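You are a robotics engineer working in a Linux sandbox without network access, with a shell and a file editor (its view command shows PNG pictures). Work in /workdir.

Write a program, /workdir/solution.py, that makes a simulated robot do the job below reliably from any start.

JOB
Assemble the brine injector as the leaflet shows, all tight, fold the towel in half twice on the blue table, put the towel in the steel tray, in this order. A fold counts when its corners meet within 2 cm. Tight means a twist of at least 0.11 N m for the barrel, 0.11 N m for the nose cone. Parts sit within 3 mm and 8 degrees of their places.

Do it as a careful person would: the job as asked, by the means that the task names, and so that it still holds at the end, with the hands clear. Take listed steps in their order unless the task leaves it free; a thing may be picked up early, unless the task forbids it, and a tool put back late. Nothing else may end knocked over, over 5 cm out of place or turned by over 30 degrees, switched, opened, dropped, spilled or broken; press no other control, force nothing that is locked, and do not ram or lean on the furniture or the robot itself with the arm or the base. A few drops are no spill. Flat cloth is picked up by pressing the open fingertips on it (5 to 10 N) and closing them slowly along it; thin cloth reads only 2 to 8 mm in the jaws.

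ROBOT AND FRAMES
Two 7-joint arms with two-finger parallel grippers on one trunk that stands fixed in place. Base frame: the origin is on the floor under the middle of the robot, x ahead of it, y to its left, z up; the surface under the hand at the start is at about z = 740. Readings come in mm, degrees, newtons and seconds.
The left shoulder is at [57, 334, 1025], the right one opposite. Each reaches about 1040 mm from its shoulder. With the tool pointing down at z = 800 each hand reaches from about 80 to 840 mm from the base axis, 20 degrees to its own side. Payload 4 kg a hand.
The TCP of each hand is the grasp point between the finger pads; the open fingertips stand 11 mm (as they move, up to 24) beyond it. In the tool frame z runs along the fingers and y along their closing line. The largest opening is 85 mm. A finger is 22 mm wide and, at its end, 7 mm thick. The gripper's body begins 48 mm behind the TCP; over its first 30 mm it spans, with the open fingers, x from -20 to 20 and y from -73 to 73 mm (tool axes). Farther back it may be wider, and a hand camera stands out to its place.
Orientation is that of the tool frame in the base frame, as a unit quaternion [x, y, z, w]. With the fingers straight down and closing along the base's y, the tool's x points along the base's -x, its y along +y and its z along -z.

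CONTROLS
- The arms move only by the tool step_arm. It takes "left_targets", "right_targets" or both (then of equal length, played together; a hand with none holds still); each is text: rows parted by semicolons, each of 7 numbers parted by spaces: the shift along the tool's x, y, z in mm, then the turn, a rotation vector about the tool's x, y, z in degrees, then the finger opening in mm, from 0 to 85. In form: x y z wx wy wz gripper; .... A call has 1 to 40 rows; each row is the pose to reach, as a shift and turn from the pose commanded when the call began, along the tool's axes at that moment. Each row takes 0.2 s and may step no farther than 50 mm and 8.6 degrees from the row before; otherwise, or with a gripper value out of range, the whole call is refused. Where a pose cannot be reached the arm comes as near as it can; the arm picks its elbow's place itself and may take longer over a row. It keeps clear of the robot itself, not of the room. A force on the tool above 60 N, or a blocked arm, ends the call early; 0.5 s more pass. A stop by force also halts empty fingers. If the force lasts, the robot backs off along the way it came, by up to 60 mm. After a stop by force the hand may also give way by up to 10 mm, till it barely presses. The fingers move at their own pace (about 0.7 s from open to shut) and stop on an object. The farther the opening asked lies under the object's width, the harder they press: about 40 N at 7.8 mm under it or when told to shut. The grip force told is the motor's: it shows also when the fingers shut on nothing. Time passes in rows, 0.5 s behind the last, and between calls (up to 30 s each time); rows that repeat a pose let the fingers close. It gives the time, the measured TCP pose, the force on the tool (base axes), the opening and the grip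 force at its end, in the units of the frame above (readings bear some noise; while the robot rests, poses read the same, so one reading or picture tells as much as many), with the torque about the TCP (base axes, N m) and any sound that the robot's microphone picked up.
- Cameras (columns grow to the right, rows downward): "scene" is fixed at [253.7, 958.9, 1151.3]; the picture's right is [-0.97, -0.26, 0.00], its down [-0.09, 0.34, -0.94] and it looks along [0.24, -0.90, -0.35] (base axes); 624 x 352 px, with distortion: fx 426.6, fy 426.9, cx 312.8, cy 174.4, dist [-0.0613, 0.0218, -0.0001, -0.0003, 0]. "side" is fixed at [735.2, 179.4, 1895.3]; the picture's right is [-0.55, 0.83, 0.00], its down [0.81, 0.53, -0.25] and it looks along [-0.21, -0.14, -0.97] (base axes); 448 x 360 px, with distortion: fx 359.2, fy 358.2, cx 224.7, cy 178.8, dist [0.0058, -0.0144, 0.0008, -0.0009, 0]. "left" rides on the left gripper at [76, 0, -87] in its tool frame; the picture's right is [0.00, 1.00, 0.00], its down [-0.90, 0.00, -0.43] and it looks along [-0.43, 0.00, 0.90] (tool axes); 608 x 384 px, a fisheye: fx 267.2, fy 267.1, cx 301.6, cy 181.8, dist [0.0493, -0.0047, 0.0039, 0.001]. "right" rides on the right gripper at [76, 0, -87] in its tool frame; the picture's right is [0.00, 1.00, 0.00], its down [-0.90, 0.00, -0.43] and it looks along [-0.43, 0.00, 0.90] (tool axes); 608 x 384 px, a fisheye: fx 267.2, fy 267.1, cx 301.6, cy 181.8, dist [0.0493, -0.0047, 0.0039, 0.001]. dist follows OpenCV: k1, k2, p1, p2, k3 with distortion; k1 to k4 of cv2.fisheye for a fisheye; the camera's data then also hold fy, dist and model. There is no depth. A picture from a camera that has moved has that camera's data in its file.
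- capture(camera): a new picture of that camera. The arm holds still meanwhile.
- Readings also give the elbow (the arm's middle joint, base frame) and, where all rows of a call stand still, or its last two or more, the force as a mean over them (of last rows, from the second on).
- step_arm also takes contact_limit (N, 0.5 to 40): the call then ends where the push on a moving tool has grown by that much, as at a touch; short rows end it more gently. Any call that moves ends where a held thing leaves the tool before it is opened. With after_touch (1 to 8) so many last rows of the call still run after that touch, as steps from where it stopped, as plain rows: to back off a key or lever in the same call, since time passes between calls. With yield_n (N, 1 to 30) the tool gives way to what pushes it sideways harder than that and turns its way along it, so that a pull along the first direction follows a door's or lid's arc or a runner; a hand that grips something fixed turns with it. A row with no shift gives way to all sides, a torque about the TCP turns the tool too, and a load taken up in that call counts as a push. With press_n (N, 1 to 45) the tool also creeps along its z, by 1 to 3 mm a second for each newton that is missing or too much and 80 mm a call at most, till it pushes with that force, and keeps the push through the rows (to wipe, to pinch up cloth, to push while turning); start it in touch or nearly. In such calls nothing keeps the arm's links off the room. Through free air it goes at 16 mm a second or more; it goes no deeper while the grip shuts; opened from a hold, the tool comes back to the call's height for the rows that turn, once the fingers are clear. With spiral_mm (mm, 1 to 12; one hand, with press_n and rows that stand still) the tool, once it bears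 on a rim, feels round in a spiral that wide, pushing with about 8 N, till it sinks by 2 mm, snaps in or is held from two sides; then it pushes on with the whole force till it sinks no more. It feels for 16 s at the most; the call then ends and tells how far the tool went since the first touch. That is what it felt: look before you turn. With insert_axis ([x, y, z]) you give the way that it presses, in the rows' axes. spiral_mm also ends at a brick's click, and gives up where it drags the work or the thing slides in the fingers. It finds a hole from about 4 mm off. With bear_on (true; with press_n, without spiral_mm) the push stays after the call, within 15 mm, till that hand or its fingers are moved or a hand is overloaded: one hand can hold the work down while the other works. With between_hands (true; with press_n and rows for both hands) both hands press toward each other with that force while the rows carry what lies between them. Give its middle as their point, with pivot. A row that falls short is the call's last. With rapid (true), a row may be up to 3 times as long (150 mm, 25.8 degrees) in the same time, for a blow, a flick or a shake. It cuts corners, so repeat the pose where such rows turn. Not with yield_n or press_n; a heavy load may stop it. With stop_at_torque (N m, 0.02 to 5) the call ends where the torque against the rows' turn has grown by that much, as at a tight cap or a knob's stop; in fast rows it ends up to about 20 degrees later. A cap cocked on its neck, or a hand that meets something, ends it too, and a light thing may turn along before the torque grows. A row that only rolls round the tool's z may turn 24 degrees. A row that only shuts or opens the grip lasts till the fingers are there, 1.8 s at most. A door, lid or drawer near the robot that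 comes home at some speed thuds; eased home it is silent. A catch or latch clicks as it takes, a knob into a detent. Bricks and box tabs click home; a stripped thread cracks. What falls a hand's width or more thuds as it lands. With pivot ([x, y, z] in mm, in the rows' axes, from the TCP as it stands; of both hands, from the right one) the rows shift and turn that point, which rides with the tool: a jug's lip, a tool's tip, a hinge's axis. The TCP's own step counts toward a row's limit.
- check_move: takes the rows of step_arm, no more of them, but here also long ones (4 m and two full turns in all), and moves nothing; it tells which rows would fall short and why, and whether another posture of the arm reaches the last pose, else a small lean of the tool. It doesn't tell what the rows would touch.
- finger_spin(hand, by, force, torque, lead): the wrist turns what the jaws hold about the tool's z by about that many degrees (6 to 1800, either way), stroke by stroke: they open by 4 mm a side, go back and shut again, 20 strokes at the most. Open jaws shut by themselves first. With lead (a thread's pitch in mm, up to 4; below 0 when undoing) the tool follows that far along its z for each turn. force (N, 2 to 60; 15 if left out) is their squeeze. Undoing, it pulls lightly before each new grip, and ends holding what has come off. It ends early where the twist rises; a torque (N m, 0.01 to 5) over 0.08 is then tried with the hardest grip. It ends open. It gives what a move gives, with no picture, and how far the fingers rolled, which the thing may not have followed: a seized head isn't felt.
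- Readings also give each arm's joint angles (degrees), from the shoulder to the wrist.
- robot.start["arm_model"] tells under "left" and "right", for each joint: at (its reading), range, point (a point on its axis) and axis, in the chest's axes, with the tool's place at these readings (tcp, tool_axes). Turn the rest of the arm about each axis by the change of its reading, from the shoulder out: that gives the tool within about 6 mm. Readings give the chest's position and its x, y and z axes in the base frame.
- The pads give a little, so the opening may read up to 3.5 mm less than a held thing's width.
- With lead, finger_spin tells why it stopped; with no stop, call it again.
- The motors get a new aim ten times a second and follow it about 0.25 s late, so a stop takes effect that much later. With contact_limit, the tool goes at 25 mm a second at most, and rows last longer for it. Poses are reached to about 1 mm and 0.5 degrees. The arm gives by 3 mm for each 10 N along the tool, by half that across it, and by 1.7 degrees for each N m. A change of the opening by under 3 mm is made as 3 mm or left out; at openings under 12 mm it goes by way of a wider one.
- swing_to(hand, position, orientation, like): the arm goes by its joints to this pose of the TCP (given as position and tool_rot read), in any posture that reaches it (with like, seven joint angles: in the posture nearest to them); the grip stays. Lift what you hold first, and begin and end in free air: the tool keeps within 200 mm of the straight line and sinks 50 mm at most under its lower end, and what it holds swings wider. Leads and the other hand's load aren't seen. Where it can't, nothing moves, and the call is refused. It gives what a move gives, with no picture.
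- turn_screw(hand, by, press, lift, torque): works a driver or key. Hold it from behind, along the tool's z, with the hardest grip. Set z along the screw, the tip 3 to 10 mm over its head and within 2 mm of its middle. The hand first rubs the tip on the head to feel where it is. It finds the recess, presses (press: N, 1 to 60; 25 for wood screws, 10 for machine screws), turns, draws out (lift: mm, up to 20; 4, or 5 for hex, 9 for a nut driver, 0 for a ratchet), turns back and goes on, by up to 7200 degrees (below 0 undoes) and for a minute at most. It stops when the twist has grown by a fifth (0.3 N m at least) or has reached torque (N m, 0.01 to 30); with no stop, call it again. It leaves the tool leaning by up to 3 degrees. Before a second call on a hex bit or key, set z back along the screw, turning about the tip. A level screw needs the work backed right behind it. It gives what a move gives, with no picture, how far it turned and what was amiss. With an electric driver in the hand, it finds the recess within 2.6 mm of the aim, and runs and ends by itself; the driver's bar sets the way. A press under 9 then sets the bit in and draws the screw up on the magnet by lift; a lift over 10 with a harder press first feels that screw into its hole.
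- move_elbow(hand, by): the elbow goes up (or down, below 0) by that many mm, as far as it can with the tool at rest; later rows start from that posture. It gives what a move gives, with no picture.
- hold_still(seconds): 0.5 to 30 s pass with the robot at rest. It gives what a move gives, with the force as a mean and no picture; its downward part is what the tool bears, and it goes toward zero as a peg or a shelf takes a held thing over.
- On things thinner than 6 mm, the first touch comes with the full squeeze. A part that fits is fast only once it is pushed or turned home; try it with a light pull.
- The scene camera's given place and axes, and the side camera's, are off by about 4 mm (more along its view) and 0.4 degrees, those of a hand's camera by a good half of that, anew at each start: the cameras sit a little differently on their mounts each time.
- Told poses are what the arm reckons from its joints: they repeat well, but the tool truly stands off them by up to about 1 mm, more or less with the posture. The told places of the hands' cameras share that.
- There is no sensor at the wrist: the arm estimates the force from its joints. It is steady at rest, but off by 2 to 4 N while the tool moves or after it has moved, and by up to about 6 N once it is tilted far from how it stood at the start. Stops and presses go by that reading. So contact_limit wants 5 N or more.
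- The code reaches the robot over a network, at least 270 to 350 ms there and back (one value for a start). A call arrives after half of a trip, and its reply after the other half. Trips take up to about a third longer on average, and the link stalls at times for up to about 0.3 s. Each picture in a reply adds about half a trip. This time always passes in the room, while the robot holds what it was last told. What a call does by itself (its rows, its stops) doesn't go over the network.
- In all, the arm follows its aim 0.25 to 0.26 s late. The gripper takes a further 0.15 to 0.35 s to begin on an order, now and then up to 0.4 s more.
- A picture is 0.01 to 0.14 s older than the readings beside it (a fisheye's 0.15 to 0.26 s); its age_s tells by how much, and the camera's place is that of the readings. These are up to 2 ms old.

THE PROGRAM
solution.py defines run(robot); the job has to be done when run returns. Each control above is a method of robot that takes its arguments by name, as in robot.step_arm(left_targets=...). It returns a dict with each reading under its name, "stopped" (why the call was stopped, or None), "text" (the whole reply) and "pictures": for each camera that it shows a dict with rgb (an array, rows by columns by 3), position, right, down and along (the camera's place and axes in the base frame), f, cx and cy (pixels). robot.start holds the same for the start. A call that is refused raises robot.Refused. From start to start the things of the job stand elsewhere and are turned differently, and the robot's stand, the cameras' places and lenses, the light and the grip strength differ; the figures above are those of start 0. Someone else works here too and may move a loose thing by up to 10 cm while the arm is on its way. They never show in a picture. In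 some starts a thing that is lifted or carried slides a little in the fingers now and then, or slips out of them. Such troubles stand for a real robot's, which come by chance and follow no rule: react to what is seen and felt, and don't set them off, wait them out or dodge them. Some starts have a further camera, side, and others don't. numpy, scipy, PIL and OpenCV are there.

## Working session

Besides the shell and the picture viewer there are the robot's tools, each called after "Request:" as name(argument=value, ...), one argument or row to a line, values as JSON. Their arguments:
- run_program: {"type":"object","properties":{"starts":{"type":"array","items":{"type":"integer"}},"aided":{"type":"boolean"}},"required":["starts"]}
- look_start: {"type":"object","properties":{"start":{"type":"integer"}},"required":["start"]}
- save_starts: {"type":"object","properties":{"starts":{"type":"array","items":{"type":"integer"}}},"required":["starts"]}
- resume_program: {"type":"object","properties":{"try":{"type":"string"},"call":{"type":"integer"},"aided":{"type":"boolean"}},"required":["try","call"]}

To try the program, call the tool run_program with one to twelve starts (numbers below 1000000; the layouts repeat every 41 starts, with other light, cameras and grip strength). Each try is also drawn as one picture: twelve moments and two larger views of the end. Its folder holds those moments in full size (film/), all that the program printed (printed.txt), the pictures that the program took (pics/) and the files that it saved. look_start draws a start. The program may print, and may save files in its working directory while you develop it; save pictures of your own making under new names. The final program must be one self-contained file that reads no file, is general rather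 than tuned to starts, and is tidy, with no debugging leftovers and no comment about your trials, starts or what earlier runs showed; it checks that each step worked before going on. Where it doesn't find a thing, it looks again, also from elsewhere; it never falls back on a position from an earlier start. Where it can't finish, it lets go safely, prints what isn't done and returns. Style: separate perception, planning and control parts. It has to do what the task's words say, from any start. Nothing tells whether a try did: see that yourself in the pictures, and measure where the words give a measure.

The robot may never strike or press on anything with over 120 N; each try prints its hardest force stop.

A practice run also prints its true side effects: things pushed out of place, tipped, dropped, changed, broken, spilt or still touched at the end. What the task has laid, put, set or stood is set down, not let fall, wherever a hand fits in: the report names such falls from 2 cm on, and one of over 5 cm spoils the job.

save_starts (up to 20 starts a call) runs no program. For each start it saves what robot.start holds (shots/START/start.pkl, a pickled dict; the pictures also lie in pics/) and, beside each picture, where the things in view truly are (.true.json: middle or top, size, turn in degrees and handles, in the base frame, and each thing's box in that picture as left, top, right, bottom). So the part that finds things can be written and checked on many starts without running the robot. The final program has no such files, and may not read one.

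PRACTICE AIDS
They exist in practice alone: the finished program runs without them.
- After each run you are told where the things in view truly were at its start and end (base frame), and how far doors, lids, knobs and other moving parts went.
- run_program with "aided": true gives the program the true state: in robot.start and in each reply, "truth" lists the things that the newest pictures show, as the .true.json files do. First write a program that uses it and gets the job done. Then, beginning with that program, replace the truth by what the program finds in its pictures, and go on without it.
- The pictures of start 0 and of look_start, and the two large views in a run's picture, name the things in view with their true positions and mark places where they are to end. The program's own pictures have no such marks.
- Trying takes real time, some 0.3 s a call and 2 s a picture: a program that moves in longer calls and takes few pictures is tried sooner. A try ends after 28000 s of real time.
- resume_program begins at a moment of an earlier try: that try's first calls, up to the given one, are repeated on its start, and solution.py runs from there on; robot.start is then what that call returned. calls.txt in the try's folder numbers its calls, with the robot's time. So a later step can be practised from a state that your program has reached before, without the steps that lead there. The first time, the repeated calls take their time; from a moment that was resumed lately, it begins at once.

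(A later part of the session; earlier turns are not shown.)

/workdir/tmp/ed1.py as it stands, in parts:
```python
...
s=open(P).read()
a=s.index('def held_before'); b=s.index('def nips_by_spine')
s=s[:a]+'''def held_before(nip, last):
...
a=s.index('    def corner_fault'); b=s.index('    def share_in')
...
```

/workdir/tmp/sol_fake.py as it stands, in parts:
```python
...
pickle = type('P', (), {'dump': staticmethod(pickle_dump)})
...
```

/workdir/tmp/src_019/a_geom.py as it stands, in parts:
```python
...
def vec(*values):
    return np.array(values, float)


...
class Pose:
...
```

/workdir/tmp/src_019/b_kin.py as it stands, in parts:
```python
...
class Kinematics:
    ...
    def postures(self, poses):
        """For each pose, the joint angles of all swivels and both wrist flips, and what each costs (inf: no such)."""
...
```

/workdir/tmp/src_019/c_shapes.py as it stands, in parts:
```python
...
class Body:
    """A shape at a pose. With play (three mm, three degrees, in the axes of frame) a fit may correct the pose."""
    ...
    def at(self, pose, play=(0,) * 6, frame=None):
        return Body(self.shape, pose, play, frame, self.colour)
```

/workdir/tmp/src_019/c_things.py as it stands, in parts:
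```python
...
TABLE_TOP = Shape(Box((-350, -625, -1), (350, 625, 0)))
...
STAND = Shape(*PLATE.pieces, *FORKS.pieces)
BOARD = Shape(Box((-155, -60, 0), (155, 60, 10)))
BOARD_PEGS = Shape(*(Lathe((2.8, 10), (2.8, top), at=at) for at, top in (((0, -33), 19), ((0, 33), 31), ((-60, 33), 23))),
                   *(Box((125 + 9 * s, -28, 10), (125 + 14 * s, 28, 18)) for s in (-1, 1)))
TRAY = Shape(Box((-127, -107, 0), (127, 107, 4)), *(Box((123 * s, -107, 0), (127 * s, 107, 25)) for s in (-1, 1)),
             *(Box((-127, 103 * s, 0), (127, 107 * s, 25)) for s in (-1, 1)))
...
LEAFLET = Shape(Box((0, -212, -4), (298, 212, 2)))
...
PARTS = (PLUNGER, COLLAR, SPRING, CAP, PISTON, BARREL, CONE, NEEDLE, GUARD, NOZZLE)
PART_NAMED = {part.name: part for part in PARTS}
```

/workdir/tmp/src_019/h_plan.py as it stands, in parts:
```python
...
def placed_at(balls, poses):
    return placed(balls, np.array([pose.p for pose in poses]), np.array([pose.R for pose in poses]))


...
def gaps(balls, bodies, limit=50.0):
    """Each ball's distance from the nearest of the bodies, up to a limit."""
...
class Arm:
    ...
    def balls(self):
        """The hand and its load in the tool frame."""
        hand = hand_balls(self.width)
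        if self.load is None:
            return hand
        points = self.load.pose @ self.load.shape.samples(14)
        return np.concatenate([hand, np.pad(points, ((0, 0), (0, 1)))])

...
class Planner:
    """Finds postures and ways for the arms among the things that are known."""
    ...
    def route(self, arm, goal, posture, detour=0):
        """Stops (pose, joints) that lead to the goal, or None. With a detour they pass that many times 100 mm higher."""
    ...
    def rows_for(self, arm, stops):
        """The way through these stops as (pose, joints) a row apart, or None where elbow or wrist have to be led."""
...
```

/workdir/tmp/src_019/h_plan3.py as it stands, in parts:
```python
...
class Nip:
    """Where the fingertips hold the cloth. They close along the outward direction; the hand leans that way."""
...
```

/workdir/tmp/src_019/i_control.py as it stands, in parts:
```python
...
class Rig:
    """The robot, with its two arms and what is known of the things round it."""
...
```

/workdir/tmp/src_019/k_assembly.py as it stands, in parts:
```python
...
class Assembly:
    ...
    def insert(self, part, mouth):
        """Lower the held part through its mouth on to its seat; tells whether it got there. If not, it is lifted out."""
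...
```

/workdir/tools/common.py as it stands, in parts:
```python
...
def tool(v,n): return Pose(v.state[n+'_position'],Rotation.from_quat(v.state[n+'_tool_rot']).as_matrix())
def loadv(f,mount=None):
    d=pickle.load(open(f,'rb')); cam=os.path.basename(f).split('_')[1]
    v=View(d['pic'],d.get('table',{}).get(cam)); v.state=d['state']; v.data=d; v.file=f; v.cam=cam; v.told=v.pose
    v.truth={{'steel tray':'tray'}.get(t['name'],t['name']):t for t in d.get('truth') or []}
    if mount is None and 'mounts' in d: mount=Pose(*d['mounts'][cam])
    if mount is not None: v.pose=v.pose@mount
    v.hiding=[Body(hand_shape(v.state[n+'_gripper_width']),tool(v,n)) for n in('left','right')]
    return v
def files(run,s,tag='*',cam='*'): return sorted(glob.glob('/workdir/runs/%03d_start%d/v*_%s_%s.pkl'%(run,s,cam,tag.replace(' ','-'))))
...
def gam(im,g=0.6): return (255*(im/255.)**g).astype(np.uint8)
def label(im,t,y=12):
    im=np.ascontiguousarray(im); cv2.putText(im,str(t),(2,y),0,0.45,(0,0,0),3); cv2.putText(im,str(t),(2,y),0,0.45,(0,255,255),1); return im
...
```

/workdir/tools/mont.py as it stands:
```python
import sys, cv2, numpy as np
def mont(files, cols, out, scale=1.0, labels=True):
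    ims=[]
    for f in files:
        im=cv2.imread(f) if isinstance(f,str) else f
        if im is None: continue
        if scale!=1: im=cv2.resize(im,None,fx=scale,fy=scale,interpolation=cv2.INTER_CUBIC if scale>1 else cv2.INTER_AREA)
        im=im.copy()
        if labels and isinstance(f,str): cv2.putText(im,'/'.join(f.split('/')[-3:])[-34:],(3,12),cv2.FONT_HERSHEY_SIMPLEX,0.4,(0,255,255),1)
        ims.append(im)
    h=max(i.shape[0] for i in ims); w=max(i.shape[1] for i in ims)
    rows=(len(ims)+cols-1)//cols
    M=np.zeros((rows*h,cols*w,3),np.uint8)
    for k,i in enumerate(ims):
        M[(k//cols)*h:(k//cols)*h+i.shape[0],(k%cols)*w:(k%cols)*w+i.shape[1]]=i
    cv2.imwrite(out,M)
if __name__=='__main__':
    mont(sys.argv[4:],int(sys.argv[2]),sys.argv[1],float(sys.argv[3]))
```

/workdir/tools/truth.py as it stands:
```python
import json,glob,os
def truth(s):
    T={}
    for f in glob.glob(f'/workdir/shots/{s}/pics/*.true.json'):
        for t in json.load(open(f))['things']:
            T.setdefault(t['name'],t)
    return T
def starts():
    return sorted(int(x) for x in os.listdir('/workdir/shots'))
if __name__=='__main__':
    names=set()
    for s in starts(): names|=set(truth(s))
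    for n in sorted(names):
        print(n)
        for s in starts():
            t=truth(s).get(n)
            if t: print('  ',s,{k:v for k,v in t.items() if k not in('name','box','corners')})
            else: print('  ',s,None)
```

```bash
cd /workdir; cat src/h_plan.py
```

```text
# ---------------------------------------------------------------------------
# Planning: room for the arms
# ---------------------------------------------------------------------------

@functools.lru_cache(maxsize=64)
def hand_balls(opening):
    """The hand as rows of (x, y, z, radius) in the tool frame."""
    half, tip = opening / 2, fingertip(opening)
    knuckle = np.linspace((16, -80), (half + 8, tip - 42), 4)
    coupler = np.linspace((half + 25, tip - 47), (57 + opening / 10, -68 - opening / 5), 3)
    side = np.concatenate([
        lattice((-11, -5.5, 0, 5.5, 11), (half, half + 6.8), [tip], [0]),
        lattice((-7.8, -2.6, 2.6, 7.8), [half + 3.4], tip - vec(4, 10, 17, 25, 33), [3.4]),
        lattice((-4, 4), [half + 7], tip - vec(11.5, 19, 27, 35), [5.5]),
        lattice((-6, 6), half + vec(9, 16, 25), [tip - 43], [8]),
        [(x, y, z, 6) for x in (-13, 0, 13) for y, z in knuckle],
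        [(x, y, z, 9) for x in (-5, 5) for y, z in coupler],
        [(0, 10, -64, 16), (0, 24, -82, 21), (52, 27, -155, 22)]])
    middle = [(0, 0, -64, 16), (0, 0, -126, 43), (0, 0, -165, 42), (0, 0, -205, 48), (0, 0, -255, 48),
              (0, 0, -309, 52), (82, 0, -99, 26), (55, 0, -112, 18), (52, 0, -155, 22)]
    return np.concatenate([side, side * [1, -1, 1, 1], middle])


def placed(balls, p, R):
    """The balls at each of several poses."""
    centres = balls[:, :3] @ R.transpose(0, 2, 1) + p[:, None]
    return np.concatenate([centres, np.broadcast_to(balls[:, 3:], centres.shape[:2] + (1,))], -1)


def placed_at(balls, poses):
    return placed(balls, np.array([pose.p for pose in poses]), np.array([pose.R for pose in poses]))


def link_balls(skeleton):
    """Upper arm and forearm as balls, for rows of (shoulder, elbow, wrist)."""
    shares = np.linspace(0.2, 1, 6)[:, None]
    centres = np.concatenate([skeleton[:, [i]] + shares * (skeleton[:, [i + 1]] - skeleton[:, [i]]) for i in (0, 1)], 1)
    return np.concatenate([centres, np.full(centres.shape[:2] + (1,), 58.0)], -1)


def gaps(balls, bodies, limit=50.0):
    """Each ball's distance from the nearest of the bodies, up to a limit."""
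    x, y, z, radii = np.ascontiguousarray(balls.reshape(-1, 4).T)
    result, reach = np.full(len(radii), float(limit)), radii + limit
    for body in bodies:
        corners = body.pose @ body.shape.vertices
        near = np.flatnonzero(z - reach < corners[:, 2].max())
        for values, low, high in zip((x, y), corners.min(0), corners.max(0)):
            near = near[np.abs(values[near] - (low + high) / 2) < (high - low) / 2 + reach[near]]
        if len(near):
            distances = body.distance(np.stack([x[near], y[near], z[near]], -1)) - radii[near]
            result[near] = np.minimum(result[near], distances)
    return result.reshape(balls.shape[:-1])


class Arm:
    """One arm as last read. Its load is a body in the tool frame; its mount corrects the camera's told pose.

    Rows count from its aim: the pose that it was sent to, in part corrected by where it got."""

    def __init__(self, start, name):
        self.name, self.kinematics = name, Kinematics(start, name)
        self.opening, self.load, self.mount = 85.0, None, Pose(np.zeros(3))
        self.bound_for = []
        self.read(start)
        self.aim = self.pose

    def read(self, reply):
        self.pose = Pose(reply[self.name + "_position"], Rotation.from_quat(reply[self.name + "_tool_rot"]).as_matrix())
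        self.joints = np.array(reply[self.name + "_joint angles"], float)
        self.force = np.array(reply[self.name + "_ft_force"], float)
        self.width = float(reply[self.name + "_gripper_width"])

    @contextlib.contextmanager
    def imagined(self, pose, joints, bound_for=()):
        """Let the arm count as standing elsewhere for a while."""
        real, self.pose, self.joints, self.bound_for = (self.pose, self.joints, self.bound_for), pose, joints, bound_for
        try:
            yield
        finally:
            self.pose, self.joints, self.bound_for = real

    def balls(self):
        """The hand and its load in the tool frame."""
        hand = hand_balls(self.width)
        if self.load is None:
            return hand
        points = self.load.pose @ self.load.shape.samples(14)
        return np.concatenate([hand, np.pad(points, ((0, 0), (0, 1)))])

    def bulk(self, poses, joints, opening):
        """The whole arm, coarsely, at each of these poses."""
        side = opening / 2
        hand = np.concatenate([hand_balls(opening)[-8:], lattice([0], (-1, 1), [0], [0]) * (side + 8) + (0, 0, 2, 22),
                               lattice([0], (-1, 1), [-72], [30]) * (1, 36 + side / 4, 1, 1),
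                               lattice([0], (-1, 1), [-30], [28]) * (1, 16 + 0.8 * side, 1, 1)])
        return np.concatenate([placed_at(hand, poses), link_balls(self.kinematics.forward(joints)[2])], 1)

    def claimed(self):
        """The room that the arm takes up where it is and where it is bound for."""
        return self.bulk(*zip((self.pose, self.joints), *self.bound_for), self.width).reshape(-1, 4)

    def sweep(self, start, end, step):
        """Tool positions, tool orientations and skeletons on the way through the joints between two (pose, joints)."""
        shares = spaced(0, 1, step / max(np.abs(end[1] - start[1]).max(), 16))[:, None]
        p, R, skeleton = self.kinematics.forward(start[1] + shares * (end[1] - start[1]))
        errors = [rotvec(R[i].T @ stop[0].R) for i, stop in ((0, start), (-1, end))]
        return (p + (1 - shares) * (start[0].p - p[0]) + shares * (end[0].p - p[-1]),
                R @ from_rotvec((1 - shares) * errors[0] + shares * errors[1]), skeleton)


def apart(balls, others):
    """For each row of both, the least distance between two sets of balls."""
    distances = np.linalg.norm(balls[:, :, None, :3] - others[:, None, :, :3], axis=-1)
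    return (distances - balls[:, :, None, 3] - others[:, None, :, 3]).min((1, 2))


class Planner:
    """Finds postures and ways for the arms among the things that are known."""

    MARGIN = 28.0

    def __init__(self, arms, things):
        self.arms, self.things = arms, things

    def obstacles(self, *ignoring):
        return [body for name, body in self.things.items() if name not in ("table top", *ignoring)]

    def room(self, arm, balls, *ignoring):
        """For each placing of the balls, their least distance from the things and from the other arm."""
        coarse = balls[:, (balls[0, :, 3] > 15) | (np.arange(balls.shape[1]) % 9 == 0)]
        return np.min([gaps(balls, self.obstacles(*ignoring)).min(-1),
                       *(apart(coarse, other.claimed()[None]) for other in self.arms if other is not arm)], axis=0)

    def hand_room(self, arm, balls):
        """The same for the hand, which also has to keep off the columns that bear the arms."""
        x, y, _ = arm.kinematics.shoulder
        column = lattice([x], (y, -y), (820, 920, 1020, 1120), [80])
        return np.minimum(self.room(arm, balls), apart(balls[:, ::9], column[None]))

    def postures(self, arm, poses):
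        """For each pose the best posture whose links stay clear, and its cost."""
        joints, cost = arm.kinematics.postures(poses)
        cost = cost + np.abs(joints - arm.joints).max(-1) / 200
        rows, order = np.arange(len(poses)), np.argsort(cost, axis=1)
        best, least = joints[rows, order[:, 0]], np.full(len(poses), np.inf)
        for rank in (0, 3, 6, 10, 15):
            pending = rows[np.isinf(least) & np.isfinite(cost[rows, order[:, rank]])]
            if len(pending):
                tried = joints[pending, order[pending, rank]]
                clear = self.room(arm, link_balls(arm.kinematics.forward(tried)[2])) > 15
                best[pending[clear]] = tried[clear]
                least[pending[clear]] = cost[pending[clear], order[pending[clear], rank]]
        return best, least

    def posture(self, arm, poses):
        """Joint angles for each of these neighbouring poses, all in one posture with the links clear, and its cost."""
        joints, cost = arm.kinematics.postures(poses)
        cost = np.where(np.abs(np.diff(joints, axis=0)).max((0, 2)) < 60, cost.max(0), np.inf)
        for best in np.argsort(cost)[[0, 3, 6, 10, 15]]:
            if np.isfinite(cost[best]) and gaps(link_balls(arm.kinematics.forward(joints[:, best])[2]), self.obstacles()).min() > 15:
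                return joints[:, best], float(cost[best])
        return None, np.inf

    def swing_is_clear(self, arm, start, end):
        """Whether the way through the joints between two (pose, joints) keeps the margin, bar at its ends."""
        p, R, skeleton = arm.sweep(start, end, 4)
        balls = placed(arm.balls(), p, R)
        room = np.minimum(self.hand_room(arm, balls), self.room(arm, link_balls(skeleton)))
        needed = np.full(len(room), self.MARGIN)
        for i in (0, -1):
            moved = np.linalg.norm(balls[..., :3] - balls[i, :, :3], axis=-1).max(1)
            needed = np.minimum(needed, room[i] - 2 + 0.15 * np.maximum(moved - 25, 0))
        return bool((room >= needed).all())

    def free_stops(self, arm, start, poses):
        """Those of the poses that lie in free air and that the arm can swing to in much the same posture."""
        options, cost = arm.kinematics.postures(poses)
        change = np.abs(options - start[1]).max(-1)
        rows, best = np.arange(len(poses)), (cost + change / 8).argmin(1)
        usable = np.isfinite(cost[rows, best]) & (change[rows, best] < 75) & (self.hand_room(arm, placed_at(arm.balls(), poses)) > 15)
        stops = [(poses[i], options[i, best[i]]) for i in rows[usable]]
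        return [stop for stop in stops if self.swing_is_clear(arm, start, stop)]

    def ways_out(self, arm, start):
        """Ways from a (pose, joints) up into free air, as lists of such stops."""
        pose, shoulder = start[0], arm.kinematics.shoulder
        inward = unit((shoulder - pose.p) * [1, 1, 0])
        ways = (Z, Z + 0.6 * inward, Z - pose.R[:, 2] / 2, Z + 1.5 * inward, *(Z + turn(Z, a) @ inward for a in (-55, 55)))
        stops = self.free_stops(arm, start, [pose.shifted(lift * way) for lift in (50, 110, 180, 260) for way in ways])
        found = [[start]] + [[start, stop] for stop in stops]
        hubs = [Pose(vec(x, share * shoulder[1], z), pose.R) for x, z in ((380, 1170), (480, 1100)) for share in (0.3, 1.2)]
        highest = max(found, key=lambda way: way[-1][0].p[2])
        return found + [highest + [hub] for hub in self.free_stops(arm, highest[-1], hubs)]

    def route(self, arm, goal, posture, detour=0):
        """Stops (pose, joints) that lead to the goal, or None. With a detour they pass that many times 100 mm higher."""
        start, end = (arm.pose, arm.joints), (goal, posture)
        if not detour and self.swing_is_clear(arm, start, end):
            return self.split(arm, start, end)

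        def length(pair):
            lowest = min(way[-1][0].p[2] for way in pair) - min(arm.pose.p[2], goal.p[2])
            return (sum(40 + norm(b[0].p - a[0].p) for a, b in itertools.pairwise(pair[0] + pair[1][::-1]))
                    + 10 * max(100 * detour - lowest, 0) * (detour > 0))

        pairs = sorted(itertools.product(self.ways_out(arm, start), self.ways_out(arm, end)), key=length)
        for up, over in pairs[:40] + pairs[40::5] + pairs[-12:]:
            if self.swing_is_clear(arm, up[-1], over[-1]):
                return [stop for leg in itertools.pairwise(up + over[::-1]) for stop in self.split(arm, *leg)]
        return None

    def split(self, arm, start, end):
        """Stops along a swing, so that no piece strays far from its straight line."""
        joints = np.linspace(start[1], end[1], 9)
        p, R, _ = arm.kinematics.forward(joints)
        stray = np.linalg.norm(p - np.linspace(p[0], p[-1], 9), axis=1).max()
        if stray < 150 and p[:, 2].min() > min(p[0, 2], p[-1, 2]) - 35:
            return [end]
        middle = (Pose(p[4], R[4]), joints[4])
        return self.split(arm, start, middle) + self.split(arm, middle, end)

    def rows_for(self, arm, stops):
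        """The way through these stops as (pose, joints) a row apart, or None where elbow or wrist have to be led."""
        rows = []
        for start, end in itertools.pairwise([(arm.pose, arm.joints), *stops]):
            p, R, skeleton = arm.sweep(start, end, 2)
            flips = start[1][1] < 0 or start[1][5] * end[1][5] < 200 or skeleton[0, 1, 2] < arm.kinematics.shoulder[2]
            if flips or gaps(link_balls(skeleton[::3])[:, :-2], self.obstacles(), 60).min() < 60:
                return None
            poses = [Pose(*pair) for pair in zip(p, R)]
            progress = np.cumsum([0] + [max(a.gap(b) / vec(47, 8.2)) + 1e-6 for a, b in itertools.pairwise(poses)])
            for place in np.interp(spaced(0, progress[-1], 1)[1:], progress, np.arange(len(poses))):
                i = min(int(place), len(poses) - 2)
                rows.append((poses[i].towards(poses[i + 1], place - i), start[1] + place / (len(poses) - 1) * (end[1] - start[1])))
        return rows

    def rows_for_both(self, goals):
        """Rows that take both arms to their (pose, joints) at the same time, or None."""
        tracks = {}
        for arm, goal in goals.items():
            stops = Planner([arm], self.things).route(arm, *goal)
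            tracks[arm] = stops and self.rows_for(arm, stops)
        if not all(tracks.values()):
            return None
        for delays in ((0, 0), (0, 5), (5, 0), (0, 12), (12, 0)):
            rows = {arm: [(arm.pose, arm.joints)] * (1 + delay) + track for delay, (arm, track) in zip(delays, tracks.items())}
            rows = {arm: track + track[-1:] * (max(map(len, rows.values())) - len(track)) for arm, track in rows.items()}
            room = apart(*(arm.bulk(*zip(*track), arm.width) for arm, track in rows.items()))
            if room.min() > min(self.MARGIN, room[0] - 3, room[-1] - 3):
                return {arm: track[1:] for arm, track in rows.items()}
        return None

    def choices(self, arm, poses, costs=0.0, margin=15.0):
        """The cheapest few of these poses that the arm can take and that differ from each other, as (pose, joints)."""
        joints, cost = self.postures(arm, poses)
        room = self.hand_room(arm, placed_at(arm.balls(), poses))
        cost = np.where(room > margin, cost + costs + np.maximum(1 - room / 40, 0), np.inf)
        chosen = []
        while len(chosen) < 4 and np.isfinite(cost.min()):
            chosen.append((poses[cost.argmin()], joints[cost.argmin()]))
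            cost[[max(chosen[-1][0].gap(pose)) < 40 for pose in poses]] = np.inf
        return chosen


def viewpoint(target, distance, R, above=8.0):
    """The tool pose, turned as R, whose camera has the target so many degrees above the middle of its picture."""
    return Pose(target - distance * (R @ CAMERA.R @ turn(X, above) @ Z) - R @ CAMERA.p, R)


def unseen(points, pose, bodies):
    """The share of the points that these bodies hide from the camera of a hand at this pose."""
    return hidden(points, pose @ CAMERA.p, bodies).mean()


def through(poses, counts):
    """Poses on the straight lines between these, so many on each."""
    return [a.towards(b, (i + 1) / count) for (a, b), count in zip(itertools.pairwise(poses), counts) for i in range(count)]


def paces(paths, step, turn_by):
    """How many steps each leg takes where several paths are run in the same time."""
    needs = [[max(a.gap(b) / vec(step, turn_by)) for a, b in itertools.pairwise(path)] for path in paths]
    return np.maximum(np.ceil(np.max(needs, axis=0)), 1).astype(int)
```

```bash
cd /workdir; cat exp/dbg.py | head -70; sed -n 436,440p runs/019_start29/calls.txt | cut -c1-1500; grep -n "#43[678]" runs/019_start29/log.txt | cut -c1-400; ls runs/019_start29 | head -8; cat src/j_scout.py
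```

```text
# ---- practice only ----
import pickle, time, traceback
np.set_printoptions(precision=1, suppress=True, linewidth=170)
LOG = open('log.txt', 'w')
TRUTH = {}
COUNT = [0]
TAG = ['']
PART = {p.name: p for p in PARTS}
def log(*a): print(*a, file=LOG, flush=True)
def take_truth(r):
    for t in r.get('truth') or []:
        TRUTH[{'steel tray': 'tray'}.get(t['name'], t['name'])] = t
class Spy:
    def __init__(self, robot):
        self.robot, self.start, self.Refused = robot, robot.start, robot.Refused
        self.last = robot.start; self.n = 0; self.rig = None
        take_truth(robot.start)
        pickle.dump(robot.start, open('start.pkl', 'wb'))
    def __getattr__(self, name):
        def call(**kw):
            t0 = self.last.get('t', 0)
            try:
                r = getattr(self.robot, name)(**kw)
            except self.robot.Refused as e:
                log('REFUSED', name, {k: v for k, v in kw.items() if 'targets' not in k}, e); raise
            self.n += 1
            take_truth(r)
            if name == 'capture' and kw['camera'] == 'scene': pass
            elif name == 'capture':
                COUNT[0] += 1
                state = {k: v for k, v in self.last.items() if k not in ('pictures', 'text', 'truth', 'arm_model')}
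                extra = {}
                if self.rig:
                    extra = dict(things={k: (b.pose.p, b.pose.R) for k, b in self.rig.things.items()},
                                 mounts={a.name: (a.mount.p, a.mount.R) for a in self.rig.arms},
                                 loads={a.name: a.load and (a.load.pose.p, a.load.pose.R) for a in self.rig.arms},
                                 table=dict(self.rig.table_colours))
                f = 'v%03d_%s_%s.pkl' % (COUNT[0], kw['camera'], TAG[0].replace(' ', '-'))
                pickle.dump({'pic': r['pictures'][kw['camera']], 'state': state, 'truth': r.get('truth'), **extra}, open(f, 'wb'))
                log('  #%d %s' % (self.n, f))
            elif name == 'check_move':
                if 'every row is in reach' not in r['text']: log('  #%d check' % self.n, r['text'][:300])
            elif 'left_position' in r:
                dq = max(np.abs(np.array(r[h + '_joint angles']) - self.last[h + '_joint angles']).max() for h in ('left', 'right'))
                self.last = r
                hands = [h for h in ('left', 'right') if kw.get('hand') == h or h + '_targets' in kw] or ['left']
                text = [l for l in r['text'].split('\n') if l and not l.startswith(('t:', 'left_', 'right_', 'chest', 'truth')) and 'joints allow a turn' not in l]
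                opts = {k: v for k, v in kw.items() if 'targets' not in k and k not in ('hand', 'position', 'orientation', 'like')}
                log('  #%d %s t=%.1f' % (self.n, name, r['t']), *['%s %s F%s w%.1f' % (h[0], np.array(r[h + '_position']), np.array(r[h + '_ft_force']), r[h + '_gripper_width']) for h in hands],
                    opts or '', 'rows %d' % (1 + [v for k, v in kw.items() if 'targets' in k][0].count(';')) if name == 'step_arm' else '', 'q%d' % dq, ' '.join(text)[:400], ('dq %.0f' % np.abs(np.array(r[kw['hand'] + '_joint angles']) - kw['like']).max()) if 'like' in kw else '')
            return r
        return call
def true_body(name):
    t = TRUTH[name]; shape = PART[name].shape
    yaw = t['yaw'] + (90 if name in ('plunger', 'winged cap') else 0)
    R = turn(Z, yaw) @ turn(Y, t['tilt'])
    p = resting(PART[name], t['centre'], R, max(740, t['foot_top_z'][0])); q = Pose(np.array(t['centre']) - R @ shape.middle, R)
    return PART[name].at(p if abs(p.p[2] - q.p[2]) < 1.1 else q)
436 1278.8 s step_arm
437 1279.4 s check_move
438 1283.3 s step_arm
439 1283.7 s capture
440 1297.8 s check_move
613:  #436 step_arm t=1278.8 l [745.8  95.7 827.1] F[-0.3  0.  -3.5] w32.4 r [ 746.4 -211.1  829.4] F[-0.5  0.3  0.1] w32.4  rows 6 q6  
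614:  #438 step_arm t=1283.3 l [ 470.8  282.6 1062.3] F[ 0.7 -0.8  0.1] w32.4 r [ 580.8  -66.1 1101.3] F[-1.   1.6  1.6] w85.2  rows 13 q62 heard: pop, thud, thud 
calls.txt
film
film.png
log.txt
pics
printed.txt
solution.py
start.pkl


# ---------------------------------------------------------------------------
# Control: looking for things
# ---------------------------------------------------------------------------

class Scout:
    """Finds the things with the hands' cameras."""

    SEARCH_ORDER = (CAP, CONE, PISTON, COLLAR, GUARD, NEEDLE, PLUNGER, NOZZLE, BARREL, SPRING)

    def __init__(self, rig):
        self.rig, self.things = rig, rig.things
        self.doubted = []

    def overview(self):
        """Find the large things from high up; returns the views."""
        rig = self.rig
        views = [rig.view(arm, rig.robot.start["pictures"][arm.name]) for arm in rig.arms]
        table, _ = locate_table(views)

        def over(y):
            places = lattice((-30, -80, -130, -200), (160, 180, 200), (-20, -30))
            return [Pose(table.p + (dx, y, 325), down(yaw, pitch)) for dx, yaw, pitch in places], np.arange(len(places)) / 12

        for left, right in ((330, -170), (130, -370), (450, -20)):
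            with rig.avoiding(Body(Shape(Box((0, -600, 0), (340, 500, 265))), table)):
                rig.lead(rig.left, rig.choices(rig.left, *over(left)), 85, over(right))
            views += [rig.look(arm) for arm in rig.arms]
            for i, arm in enumerate(rig.arms if len(views) == 4 else ()):
                arm.mount = camera_mount(views[i::2], arm.width)
                for view in views[i::2]:
                    view.pose = view.pose @ arm.mount
            found = find_furniture(views)
            missing = [name for name, (_, score) in found.items() if score < 0.45]
            if not missing:
                self.things.update({name: body for name, (body, _) in found.items()})
                return views
        raise Failure(f"the {missing[0]} is not to be found")

    def survey(self):
        """Find everything that the job needs."""
        rig, things = self.rig, self.things
        far = self.overview()
        table, middle = things["table top"].pose, things["stand"].pose @ vec(-10, 0, 35)
        with rig.avoiding(Body(Shape(Box((-340, -130, 0), (300, 615, 135))), table)):
            views = [self.look_down(table @ vec(x, 360, 0), 300) for x in (20, -130, -270)]
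            for yaw in (230, 130):
                places = lattice((240, 265, 290), yaw + vec(-15, 0, 15), (-15, 0, 15))
                poses = [viewpoint(middle, distance, down(*angles)) for distance, *angles in places]
                views.append(self.look_from(rig.left, poses, places[:, 0] / 40))
        stand, _ = refine(things["stand"], views[-2:], (5, 5, 1.5, 0, 0, 2), reaches=(5, 3, 2, 1.5))
        things["stand"] = stand.at(stand.pose.shifted((TABLE_Z - stand.pose.p[2]) * Z))
        things["towel"] = find_towel(views + far[2:], things) or self.hunt_towel()
        for part in self.SEARCH_ORDER:
            body, score = search(part, views + far[2:3], things, self.doubt)
            if score > 0.7 * part.least_score:
                things[part.name] = body
        for part in self.SEARCH_ORDER:
            if part.name not in things:
                self.hunt(part, things["board"].middle)
        self.note_pegs(things[PLUNGER.name].middle - things["board"].middle)

    def note_pegs(self, way):
        """The board's holders; it looks the same from both ends, but the plunger's lies this way."""
        pose = self.things["board"].pose
        self.things["pegs"] = Body(BOARD_PEGS, pose @ Pose(np.zeros(3), turn(Z, 180 * (pose.R[:, 0] @ way < 0))))

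    def mind_board(self, view):
        """Look for the board anew if this view shows the bare table where it was."""
        pixels = view.project(self.things["board"].pose @ frame_points((-145, -50), (145, 50), 10, 12)[None])
        bare = sample(view.likeness("blue"), pixels)[(sample(np.float32(view.open_to_view), pixels) > 0.9) & view.shows(pixels)]
        if (bare > 0.7).sum() > max(4, len(bare) / 5):
            with contextlib.suppress(Failure):
                self.find_again("board", find_board)
                self.note_pegs(self.things["pegs"].pose.R[:, 0])
            return False
        return True

    def look_from(self, arm, poses, costs, opening=85):
        rig = self.rig
        rig.lead(arm, rig.choices(arm, poses, costs), opening, rig.aside(rig.other(arm), poses[costs.argmin()].p), stay=True)
        return rig.look(arm)

    def look_down(self, spot, distance):
        """A view from above of the table round a spot."""
        places = lattice(distance + vec(0, 40, 80), (120, 150, 180, 210, 240), range(-50, 11, 10))
        poses = [viewpoint(vec(*spot[:2], TABLE_Z), far, down(*angles), 14) for far, *angles in places]
        costs = np.abs(places - (distance, 180, -10)) @ (1 / vec(60, 30, 20))
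        return self.look_from(self.rig.left if spot[1] > -60 else self.rig.right, poses, costs)

    def close_look(self, arm, part, other_pose):
        """A near and open view of a part, that makes a good pair with one from another pose of the hand."""
        body = self.things[part.name]
        places = lattice((170, 210, 260), range(0, 360, 20), (0, -20, 20, -40, -60))
        poses = [viewpoint(body.middle, distance, down(*angles), 4) for distance, *angles in places]
        points = body.pose @ body.shape.samples(15)
        screens = [other for other in self.rig.planner.obstacles(part.name, "table", "board", "pegs")
                   if other.distance(body.middle[None])[0] < 120]
        costs = [6 * unseen(points[::max(1, len(points) // 12)], pose, screens) + other_pose.gap(pose)[1] / 60
                 + abs(angle_between(pose @ CAMERA.p - body.middle, other_pose @ CAMERA.p - body.middle) - 45) / 12 for pose in poses]
        facing = np.abs(units(np.array([pose @ CAMERA.p for pose in poses]) - body.middle) @ body.axis)
        costs += places[:, 0] / 40 + 20 * self.doubt(body) * self.rig.chance.random(len(poses))
        return self.look_from(arm, poses, costs + 30 * (part.bore > 0) * shortfall(facing, 0.9), max(arm.opening, 25))

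    def doubt(self, body):
        """What it counts against a match that closer looks there have shown no such part."""
        return 0.12 * sum(other.shape is body.shape and norm(other.middle - body.middle) < 20 for other in self.doubted)

    def confirm(self, part, views):
        """Set a part's pose by these views, the newest last; if they don't show it there, look for it. Tells which."""
        known = self.things[part.name]
        body, score = recognise(part, views, known.middle, self.things, 12)
        if body and not part.sheer:
            score = min(score, 1.3 * match([Evidence(views[-1], part, self.things)], body, (1.5,)))
        if body and score > part.least_score * max(1 - 2 * self.doubt(known), 0.5):
            self.things[part.name] = part.at(matched(part, known.pose, body.pose))
            return self.mind_board(views[-1])
        self.doubted.append(self.things.pop(part.name))
        self.mind_board(views[-1])
        self.hunt(part, known.middle)
        return False

    def reconsider(self, part, arm):
        """Look again at a part that can't be got at where it seems to be; in the end, look for it elsewhere."""
        self.doubted.append(self.things[part.name])
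        with contextlib.suppress(Blocked):
            if self.doubt(self.doubted[-1]) < 0.3:
                first = self.close_look(arm, part, arm.pose)
                self.confirm(part, [first, self.close_look(arm, part, arm.pose)])
                return
        del self.things[part.name]
        self.hunt(part, self.things["board"].middle)

    def round_of_views(self, spot, distance):
        """Views of the table, of a spot first and then of all the rest, the nearest first."""
        spots = self.things["table top"].pose @ lattice((-230, -20, 190), (-470, -160, 150, 460), [0])
        for place in [spot, *sorted(spots, key=lambda place: norm(place - spot))]:
            try:
                view = self.look_down(place, distance)
            except Trouble:
                continue
            yield view

    def hunt(self, part, spot):
        """Look for a part that is not where it was."""
        def doubt(body):
            return self.doubt(body) + np.clip((norm((body.middle - spot)[:2]) - 120) / 1500, 0, 0.15)

        best, views = (None, 0.0), []
        for view in self.round_of_views(spot, 290):
            views = [*views[-1:], view]
            best = max(best, search(part, views, self.things, doubt), key=lambda found: found[1])
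            if best[1] > part.least_score + 0.05:
                break
        if best[1] < 0.5 * part.least_score:
            raise Failure(f"the {part.name} is not to be found")
        self.things[part.name] = best[0]

    def hunt_towel(self):
        for view in self.round_of_views(self.things["table top"].pose @ vec(-200, 0, 0), 400):
            towel = find_towel([view], self.things)
            if towel:
                return towel
        raise Failure("the towel is not to be found")

    def find_again(self, name, finder):
        """Look where one of the large loose things is now."""
        for view in self.round_of_views(self.things[name].middle, 380):
            body, score = finder([view.without(self.things["leaflet"], self.things["stand"])])
            if score > 0.55:
                self.things[name] = body
                return
        raise Failure(f"the {name} is not to be found")
```

```bash
cd /workdir; cat > tmp/kn.py <<'E'
import sys; sys.path.insert(0,'/workdir/tools')
from common import *
d='/workdir/runs/019_start29/'
st=pickle.load(open(d+'start.pkl','rb'))
class Rb: start=st
rig=Rig(Rb)
v=pickle.load(open(d+'v091_right_inspect0.pkl','rb')); v0=pickle.load(open(d+'v090_left_pre.pkl','rb'))
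SH={'stand':STAND,'board':BOARD,'pegs':BOARD_PEGS,'tray':TRAY,'leaflet':LEAFLET,'table top':TABLE_TOP}
for k,(p,R) in v['things'].items():
    print(k,p)
    if k in PART_NAMED: rig.things[k]=PART_NAMED[k].at(Pose(p,R))
    elif k in SH: rig.things[k]=Body(SH[k],Pose(p,R))
print(v['state']['left_joint angles'],v0['state']['left_joint angles'], v['state']['left_tool_rot'])
arm=rig.left
end=(Pose(v['state']['left_position'],Rotation.from_quat(v['state']['left_tool_rot']).as_matrix()),np.array(v['state']['left_joint angles']))
for side in (1,-1):
    P=Nip(vec(746,78,743),X).tool(side,14)@Pose(-55*Z); print(side,P.p,P.R[:,2])
    if P.p[1]<90: continue
    P=Pose(vec(745.8,95.7,827.1),P.R)
    js,c=arm.kinematics.postures([P]); js=js[0]; ok=np.isfinite(c[0])
    for j in js[ok][np.argsort(np.abs(np.abs(js[ok]-end[1]).max(1)-62))[:3]]:
        arm.pose,arm.joints,arm.width=P,j,32.4
        stops=Planner([arm],rig.things).route(arm,*end); print(j,[s[0].p for s in stops])
        rows=Planner([arm],rig.things).rows_for(arm,stops)
        poses=[P]+[r[0] for r in rows]
        for q in poses[:9]:
            b=placed_at(arm.balls(),[q]); g=gaps(b,[rig.things[p.name] for p in PARTS])[0]; print('  ',q.p,'%.1f'%g.min(),arm.balls()[g.argmin()])
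E
python tmp/kn.py
```

```text
table [  0.   0. 740.]
table top [778.63 -73.25 740.  ]
board [615.07 315.67 740.  ]
tray [ 726.29 -358.51  740.  ]
leaflet [866.   113.33 740.  ]
leaflet's foot [866.   113.33 740.  ]
stand [729.13 171.75 740.  ]
towel [625.83 -95.15 740.  ]
pegs [615.07 315.67 740.  ]
plunger [729.37 172.25 753.37]
dose collar [729.43 172.09 766.49]
return spring [729.57 172.17 783.06]
winged cap [729.59 171.23 808.63]
piston [730.64 171.57 858.99]
barrel [729.63 170.91 814.93]
nose cone [729.42 169.86 883.45]
needle [729.47 169.77 906.75]
needle guard [729.19 169.72 921.39]
wide nozzle [677.13 171.76 752.54]
[-6.9, 15.6, -17.9, 86.0, 4.9, 79.3, 78.6] [17.2, 47.1, -24.1, 82.2, 8.4, 45.5, 48.5] [0.708, -0.707, -0.001, 0.0]
1 [746.    58.79 822.7 ] [ 0.    0.24 -0.97]
-1 [746.    97.21 822.7 ] [ 0.   -0.24 -0.97]Traceback (most recent call last):
  File "/workdir/tmp/kn.py", line 23, in <module>
    stops=Planner([arm],rig.things).route(arm,*end); print(j,[s[0].p for s in stops])
                                                                              ^^^^^
TypeError: 'NoneType' object is not iterable
```

```bash
cd /workdir; for s in 28 0 16 6; do grep -A12 "^CY start" runs/019_start$s/log.txt | grep -E "step_arm|PLAN|HANG" | sed -E 's/ +/ /g' | cut -c1-200 | head -4; grep -B8 "^CY start" runs/019_start$s/log.txt | grep PLAN | cut -c1-250; grep -A22 "^CY start" runs/019_start$s/log.txt | grep HANG | cut -c1-200; done
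cat > tmp/lf.py <<'E'
import sys; sys.path.insert(0,'/workdir/tools')
from common import *
ims=[]
for s,k in ((28,0),(0,0),(40,0),(81,0),(79,0),(38,0)):
    fs=files(19,s,'lifted')[2*k:2*k+2]
    for f in fs:
        v=loadv(f); ims.append(label(cv2.resize(gam(v.rgb,0.8)[:,:,::-1],(456,288)),f'{s} {v.cam}'))
cv2.imwrite('tmp/a.png',np.vstack([np.hstack(ims[i:i+4]) for i in range(0,12,4)]))
E
rm -f tmp/a.png; python tmp/lf.py
```

```text
 #420 step_arm t=1187.1 l [593.4 58.8 763.6] F[ 2.4 -0.1 -0.6] w80.6 r [448.2 57. 766.3] F[-0.2 -1.8 -0.2] w80.6 rows 5 q9 
 #421 step_arm t=1191.8 l [596.2 57.2 762.7] F[0.6 0.4 2.1] w53.6 r [453.6 58.9 762.4] F[-0.8 -1.2 -0.3] w61.6 {'press_n': 10} rows 23 q1 stopped in row 13 (right hand): the held thing left the tool; 
 #422 step_arm t=1203.6 l [596.7 54.7 766.4] F[-0.4 -1.1 10.2] w5.7 r [456.3 62. 766.9] F[ 1.9 -0.6 10.7] w6.1 {'press_n': 10} rows 13 q0 
 #424 step_arm t=1206.0 l [592.1 60.8 798.8] F[-0.2 -0.2 -0.4] w3.4 r [446.5 54.5 798.7] F[ 2.7 -2.9 -1.3] w5.3 rows 5 q5 
PLAN 1.0s optcost 0.5 fold [175. 145.] span 139 drop 110 lean 30 - front 91 way 90 [('left', 0.6, [593.0, 58.0, 764.0], 0), ('right', 1.2, [448.0, 57.0, 766.0], 14)] nips [[593.0, 58.0], [454.0, 57.0]]
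HANG own [[635, -170, 50], [632, -150, 43], [616, -126, 1], [638, -123, 26]] open 0.08 top 176.0 gaps [21, 32, 33, 50, 52, 68] 
 #427 step_arm t=1171.9 l [582.4 -95.9 764.3] F[ 1.7 -0.5 0.6] w80.0 r [436.8 -95.4 765.8] F[ 0.7 -0.1 0.2] w80.0 rows 5 q13 
 #428 step_arm t=1182.9 l [583.8 -99.3 766.6] F[ 1.6 -2.2 10. ] w6.0 r [439.2 -94.7 767.1] F[ 3.3 -1.1 11.1] w6.8 {'press_n': 10} rows 23 q0 
 #430 step_arm t=1185.2 l [580.8 -92.8 795.2] F[ 0.9 0.2 -0.4] w5.2 r [435.9 -95.4 802. ] F[ 0.8 -0.9 -0.1] w6.4 rows 5 q7 
 #433 step_arm t=1189.9 l [ 599.5 -281.6 905.9] F[-2.2 -0.9 -3.1] w4.0 r [ 455.5 -281.7 908.2] F[ 2.9 -0.8 -0.3] w3.6 rows 14 q30 
PLAN 0.5s optcost 0.5 fold [175. 145.] span 139 drop 110 lean 30 - front 90 way 90 [('left', 0.8, [582.0, -96.0, 764.0], 0), ('right', 1.9, [437.0, -95.0, 766.0], 14)] nips [[582.0, -96.0], [443.0, -95.0]]
HANG own [[601, -281, 10], [607, -261, 30], [626, -324, 49], [619, -322, 45]] open 0.09 top 172.0 gaps [8, 28, 56, 63, 63, 68] 
 #446 step_arm t=1158.8 l [350.1 -13.7 765.7] F[0.9 0.4 0.9] w80.8 r [495.2 -14. 764.3] F[-0.2 2.8 0.4] w80.4 rows 5 q10 
 #447 step_arm t=1167.5 l [351.3 -13.8 767.5] F[1.2 1.5 9.6] w10.8 r [496.7 -10.8 766.9] F[-1.5 1.9 10.9] w10.3 {'press_n': 10} rows 23 q0 
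 #449 step_arm t=1169.8 l [350.1 -13.2 803.8] F[-0.5 1. 2. ] w10.3 r [493.4 -15.6 797.3] F[-0.7 1.3 0.3] w10.0 rows 5 q6 
 #452 step_arm t=1174.4 l [374.3 171.9 908.2] F[0.3 0.7 0.7] w10.3 r [517.9 170.7 906.8] F[ 0. 0.2 -0.1] w10.0 rows 14 q34 
PLAN 1.0s optcost 0.6 fold [175. 145.] span 139 drop 110 lean 30 - front -90 way -90 [('left', 1.5, [350.0, -14.0, 766.0], 14), ('right', 0.2, [495.0, -14.0, 764.0], 0)] nips [[356.0, -14.0], [495.0, -14.0]]
PLAN 1.3s optcost 1.5 fold [175. 145.] span 139 drop 110 lean 0 - front -91 way -60 [('right', 2.4, [351.0, -19.0, 766.0], 14), ('left', 0.9, [495.0, -20.0, 764.0], 0)] nips [[356.0, -19.0], [495.0, -20.0]]
HANG own [[452, 130, 5], [532, 162, 23], [535, 206, 42], [436, 148, 1]] open 0.11 top 174.0 gaps [24, 48, 88, 99, 118, 121] 
HANG own [[437, 179, 33], [408, 188, 40], [425, 203, 41], [416, 197, 55]] open 0.07 top 176.0 gaps [17, 19, 22, 28, 31, 35] 
 #465 step_arm t=1233.4 l [594.8 -22.4 764.1] F[ 1.3 -0.9 -0.1] w80.5 r [450.1 -23.9 765.4] F[-0.4 -2.4 1.7] w80.1 rows 5 q11 
 #466 step_arm t=1246.2 l [597.1 -25.8 765.6] F[ 1.7 -1.7 9.2] w6.3 r [453.6 -22.5 767.4] F[-1.5 -1. 10.2] w3.5 {'press_n': 10} rows 23 q1 
 #468 step_arm t=1248.5 l [593.8 -19.1 796.1] F[ 1.4 -0.3 -0.9] w3.8 r [448.7 -25.6 800.1] F[-0.2 -2.2 1.5] w3.5 rows 5 q5 
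 #471 step_arm t=1252.9 l [ 606.3 -208.9 906.9] F[-0.4 -1.9 0.7] w3.8 r [ 462.2 -210.3 907.6] F[-1.8 0.9 0.8] w3.5 rows 14 q31 
PLAN 0.5s optcost 0.5 fold [175. 145.] span 139 drop 110 lean 30 - front 91 way 90 [('left', 0.9, [595.0, -22.0, 764.0], 0), ('right', 1.9, [450.0, -24.0, 766.0], 14)] nips [[595.0, -22.0], [456.0, -24.0]]
HANG own [[619, -258, 55], [619, -239, 44], [617, -199, 15], [608, -191, 43]] open 0.1 top 173.0 gaps [21, 30, 49, 49, 68, 71] 
```

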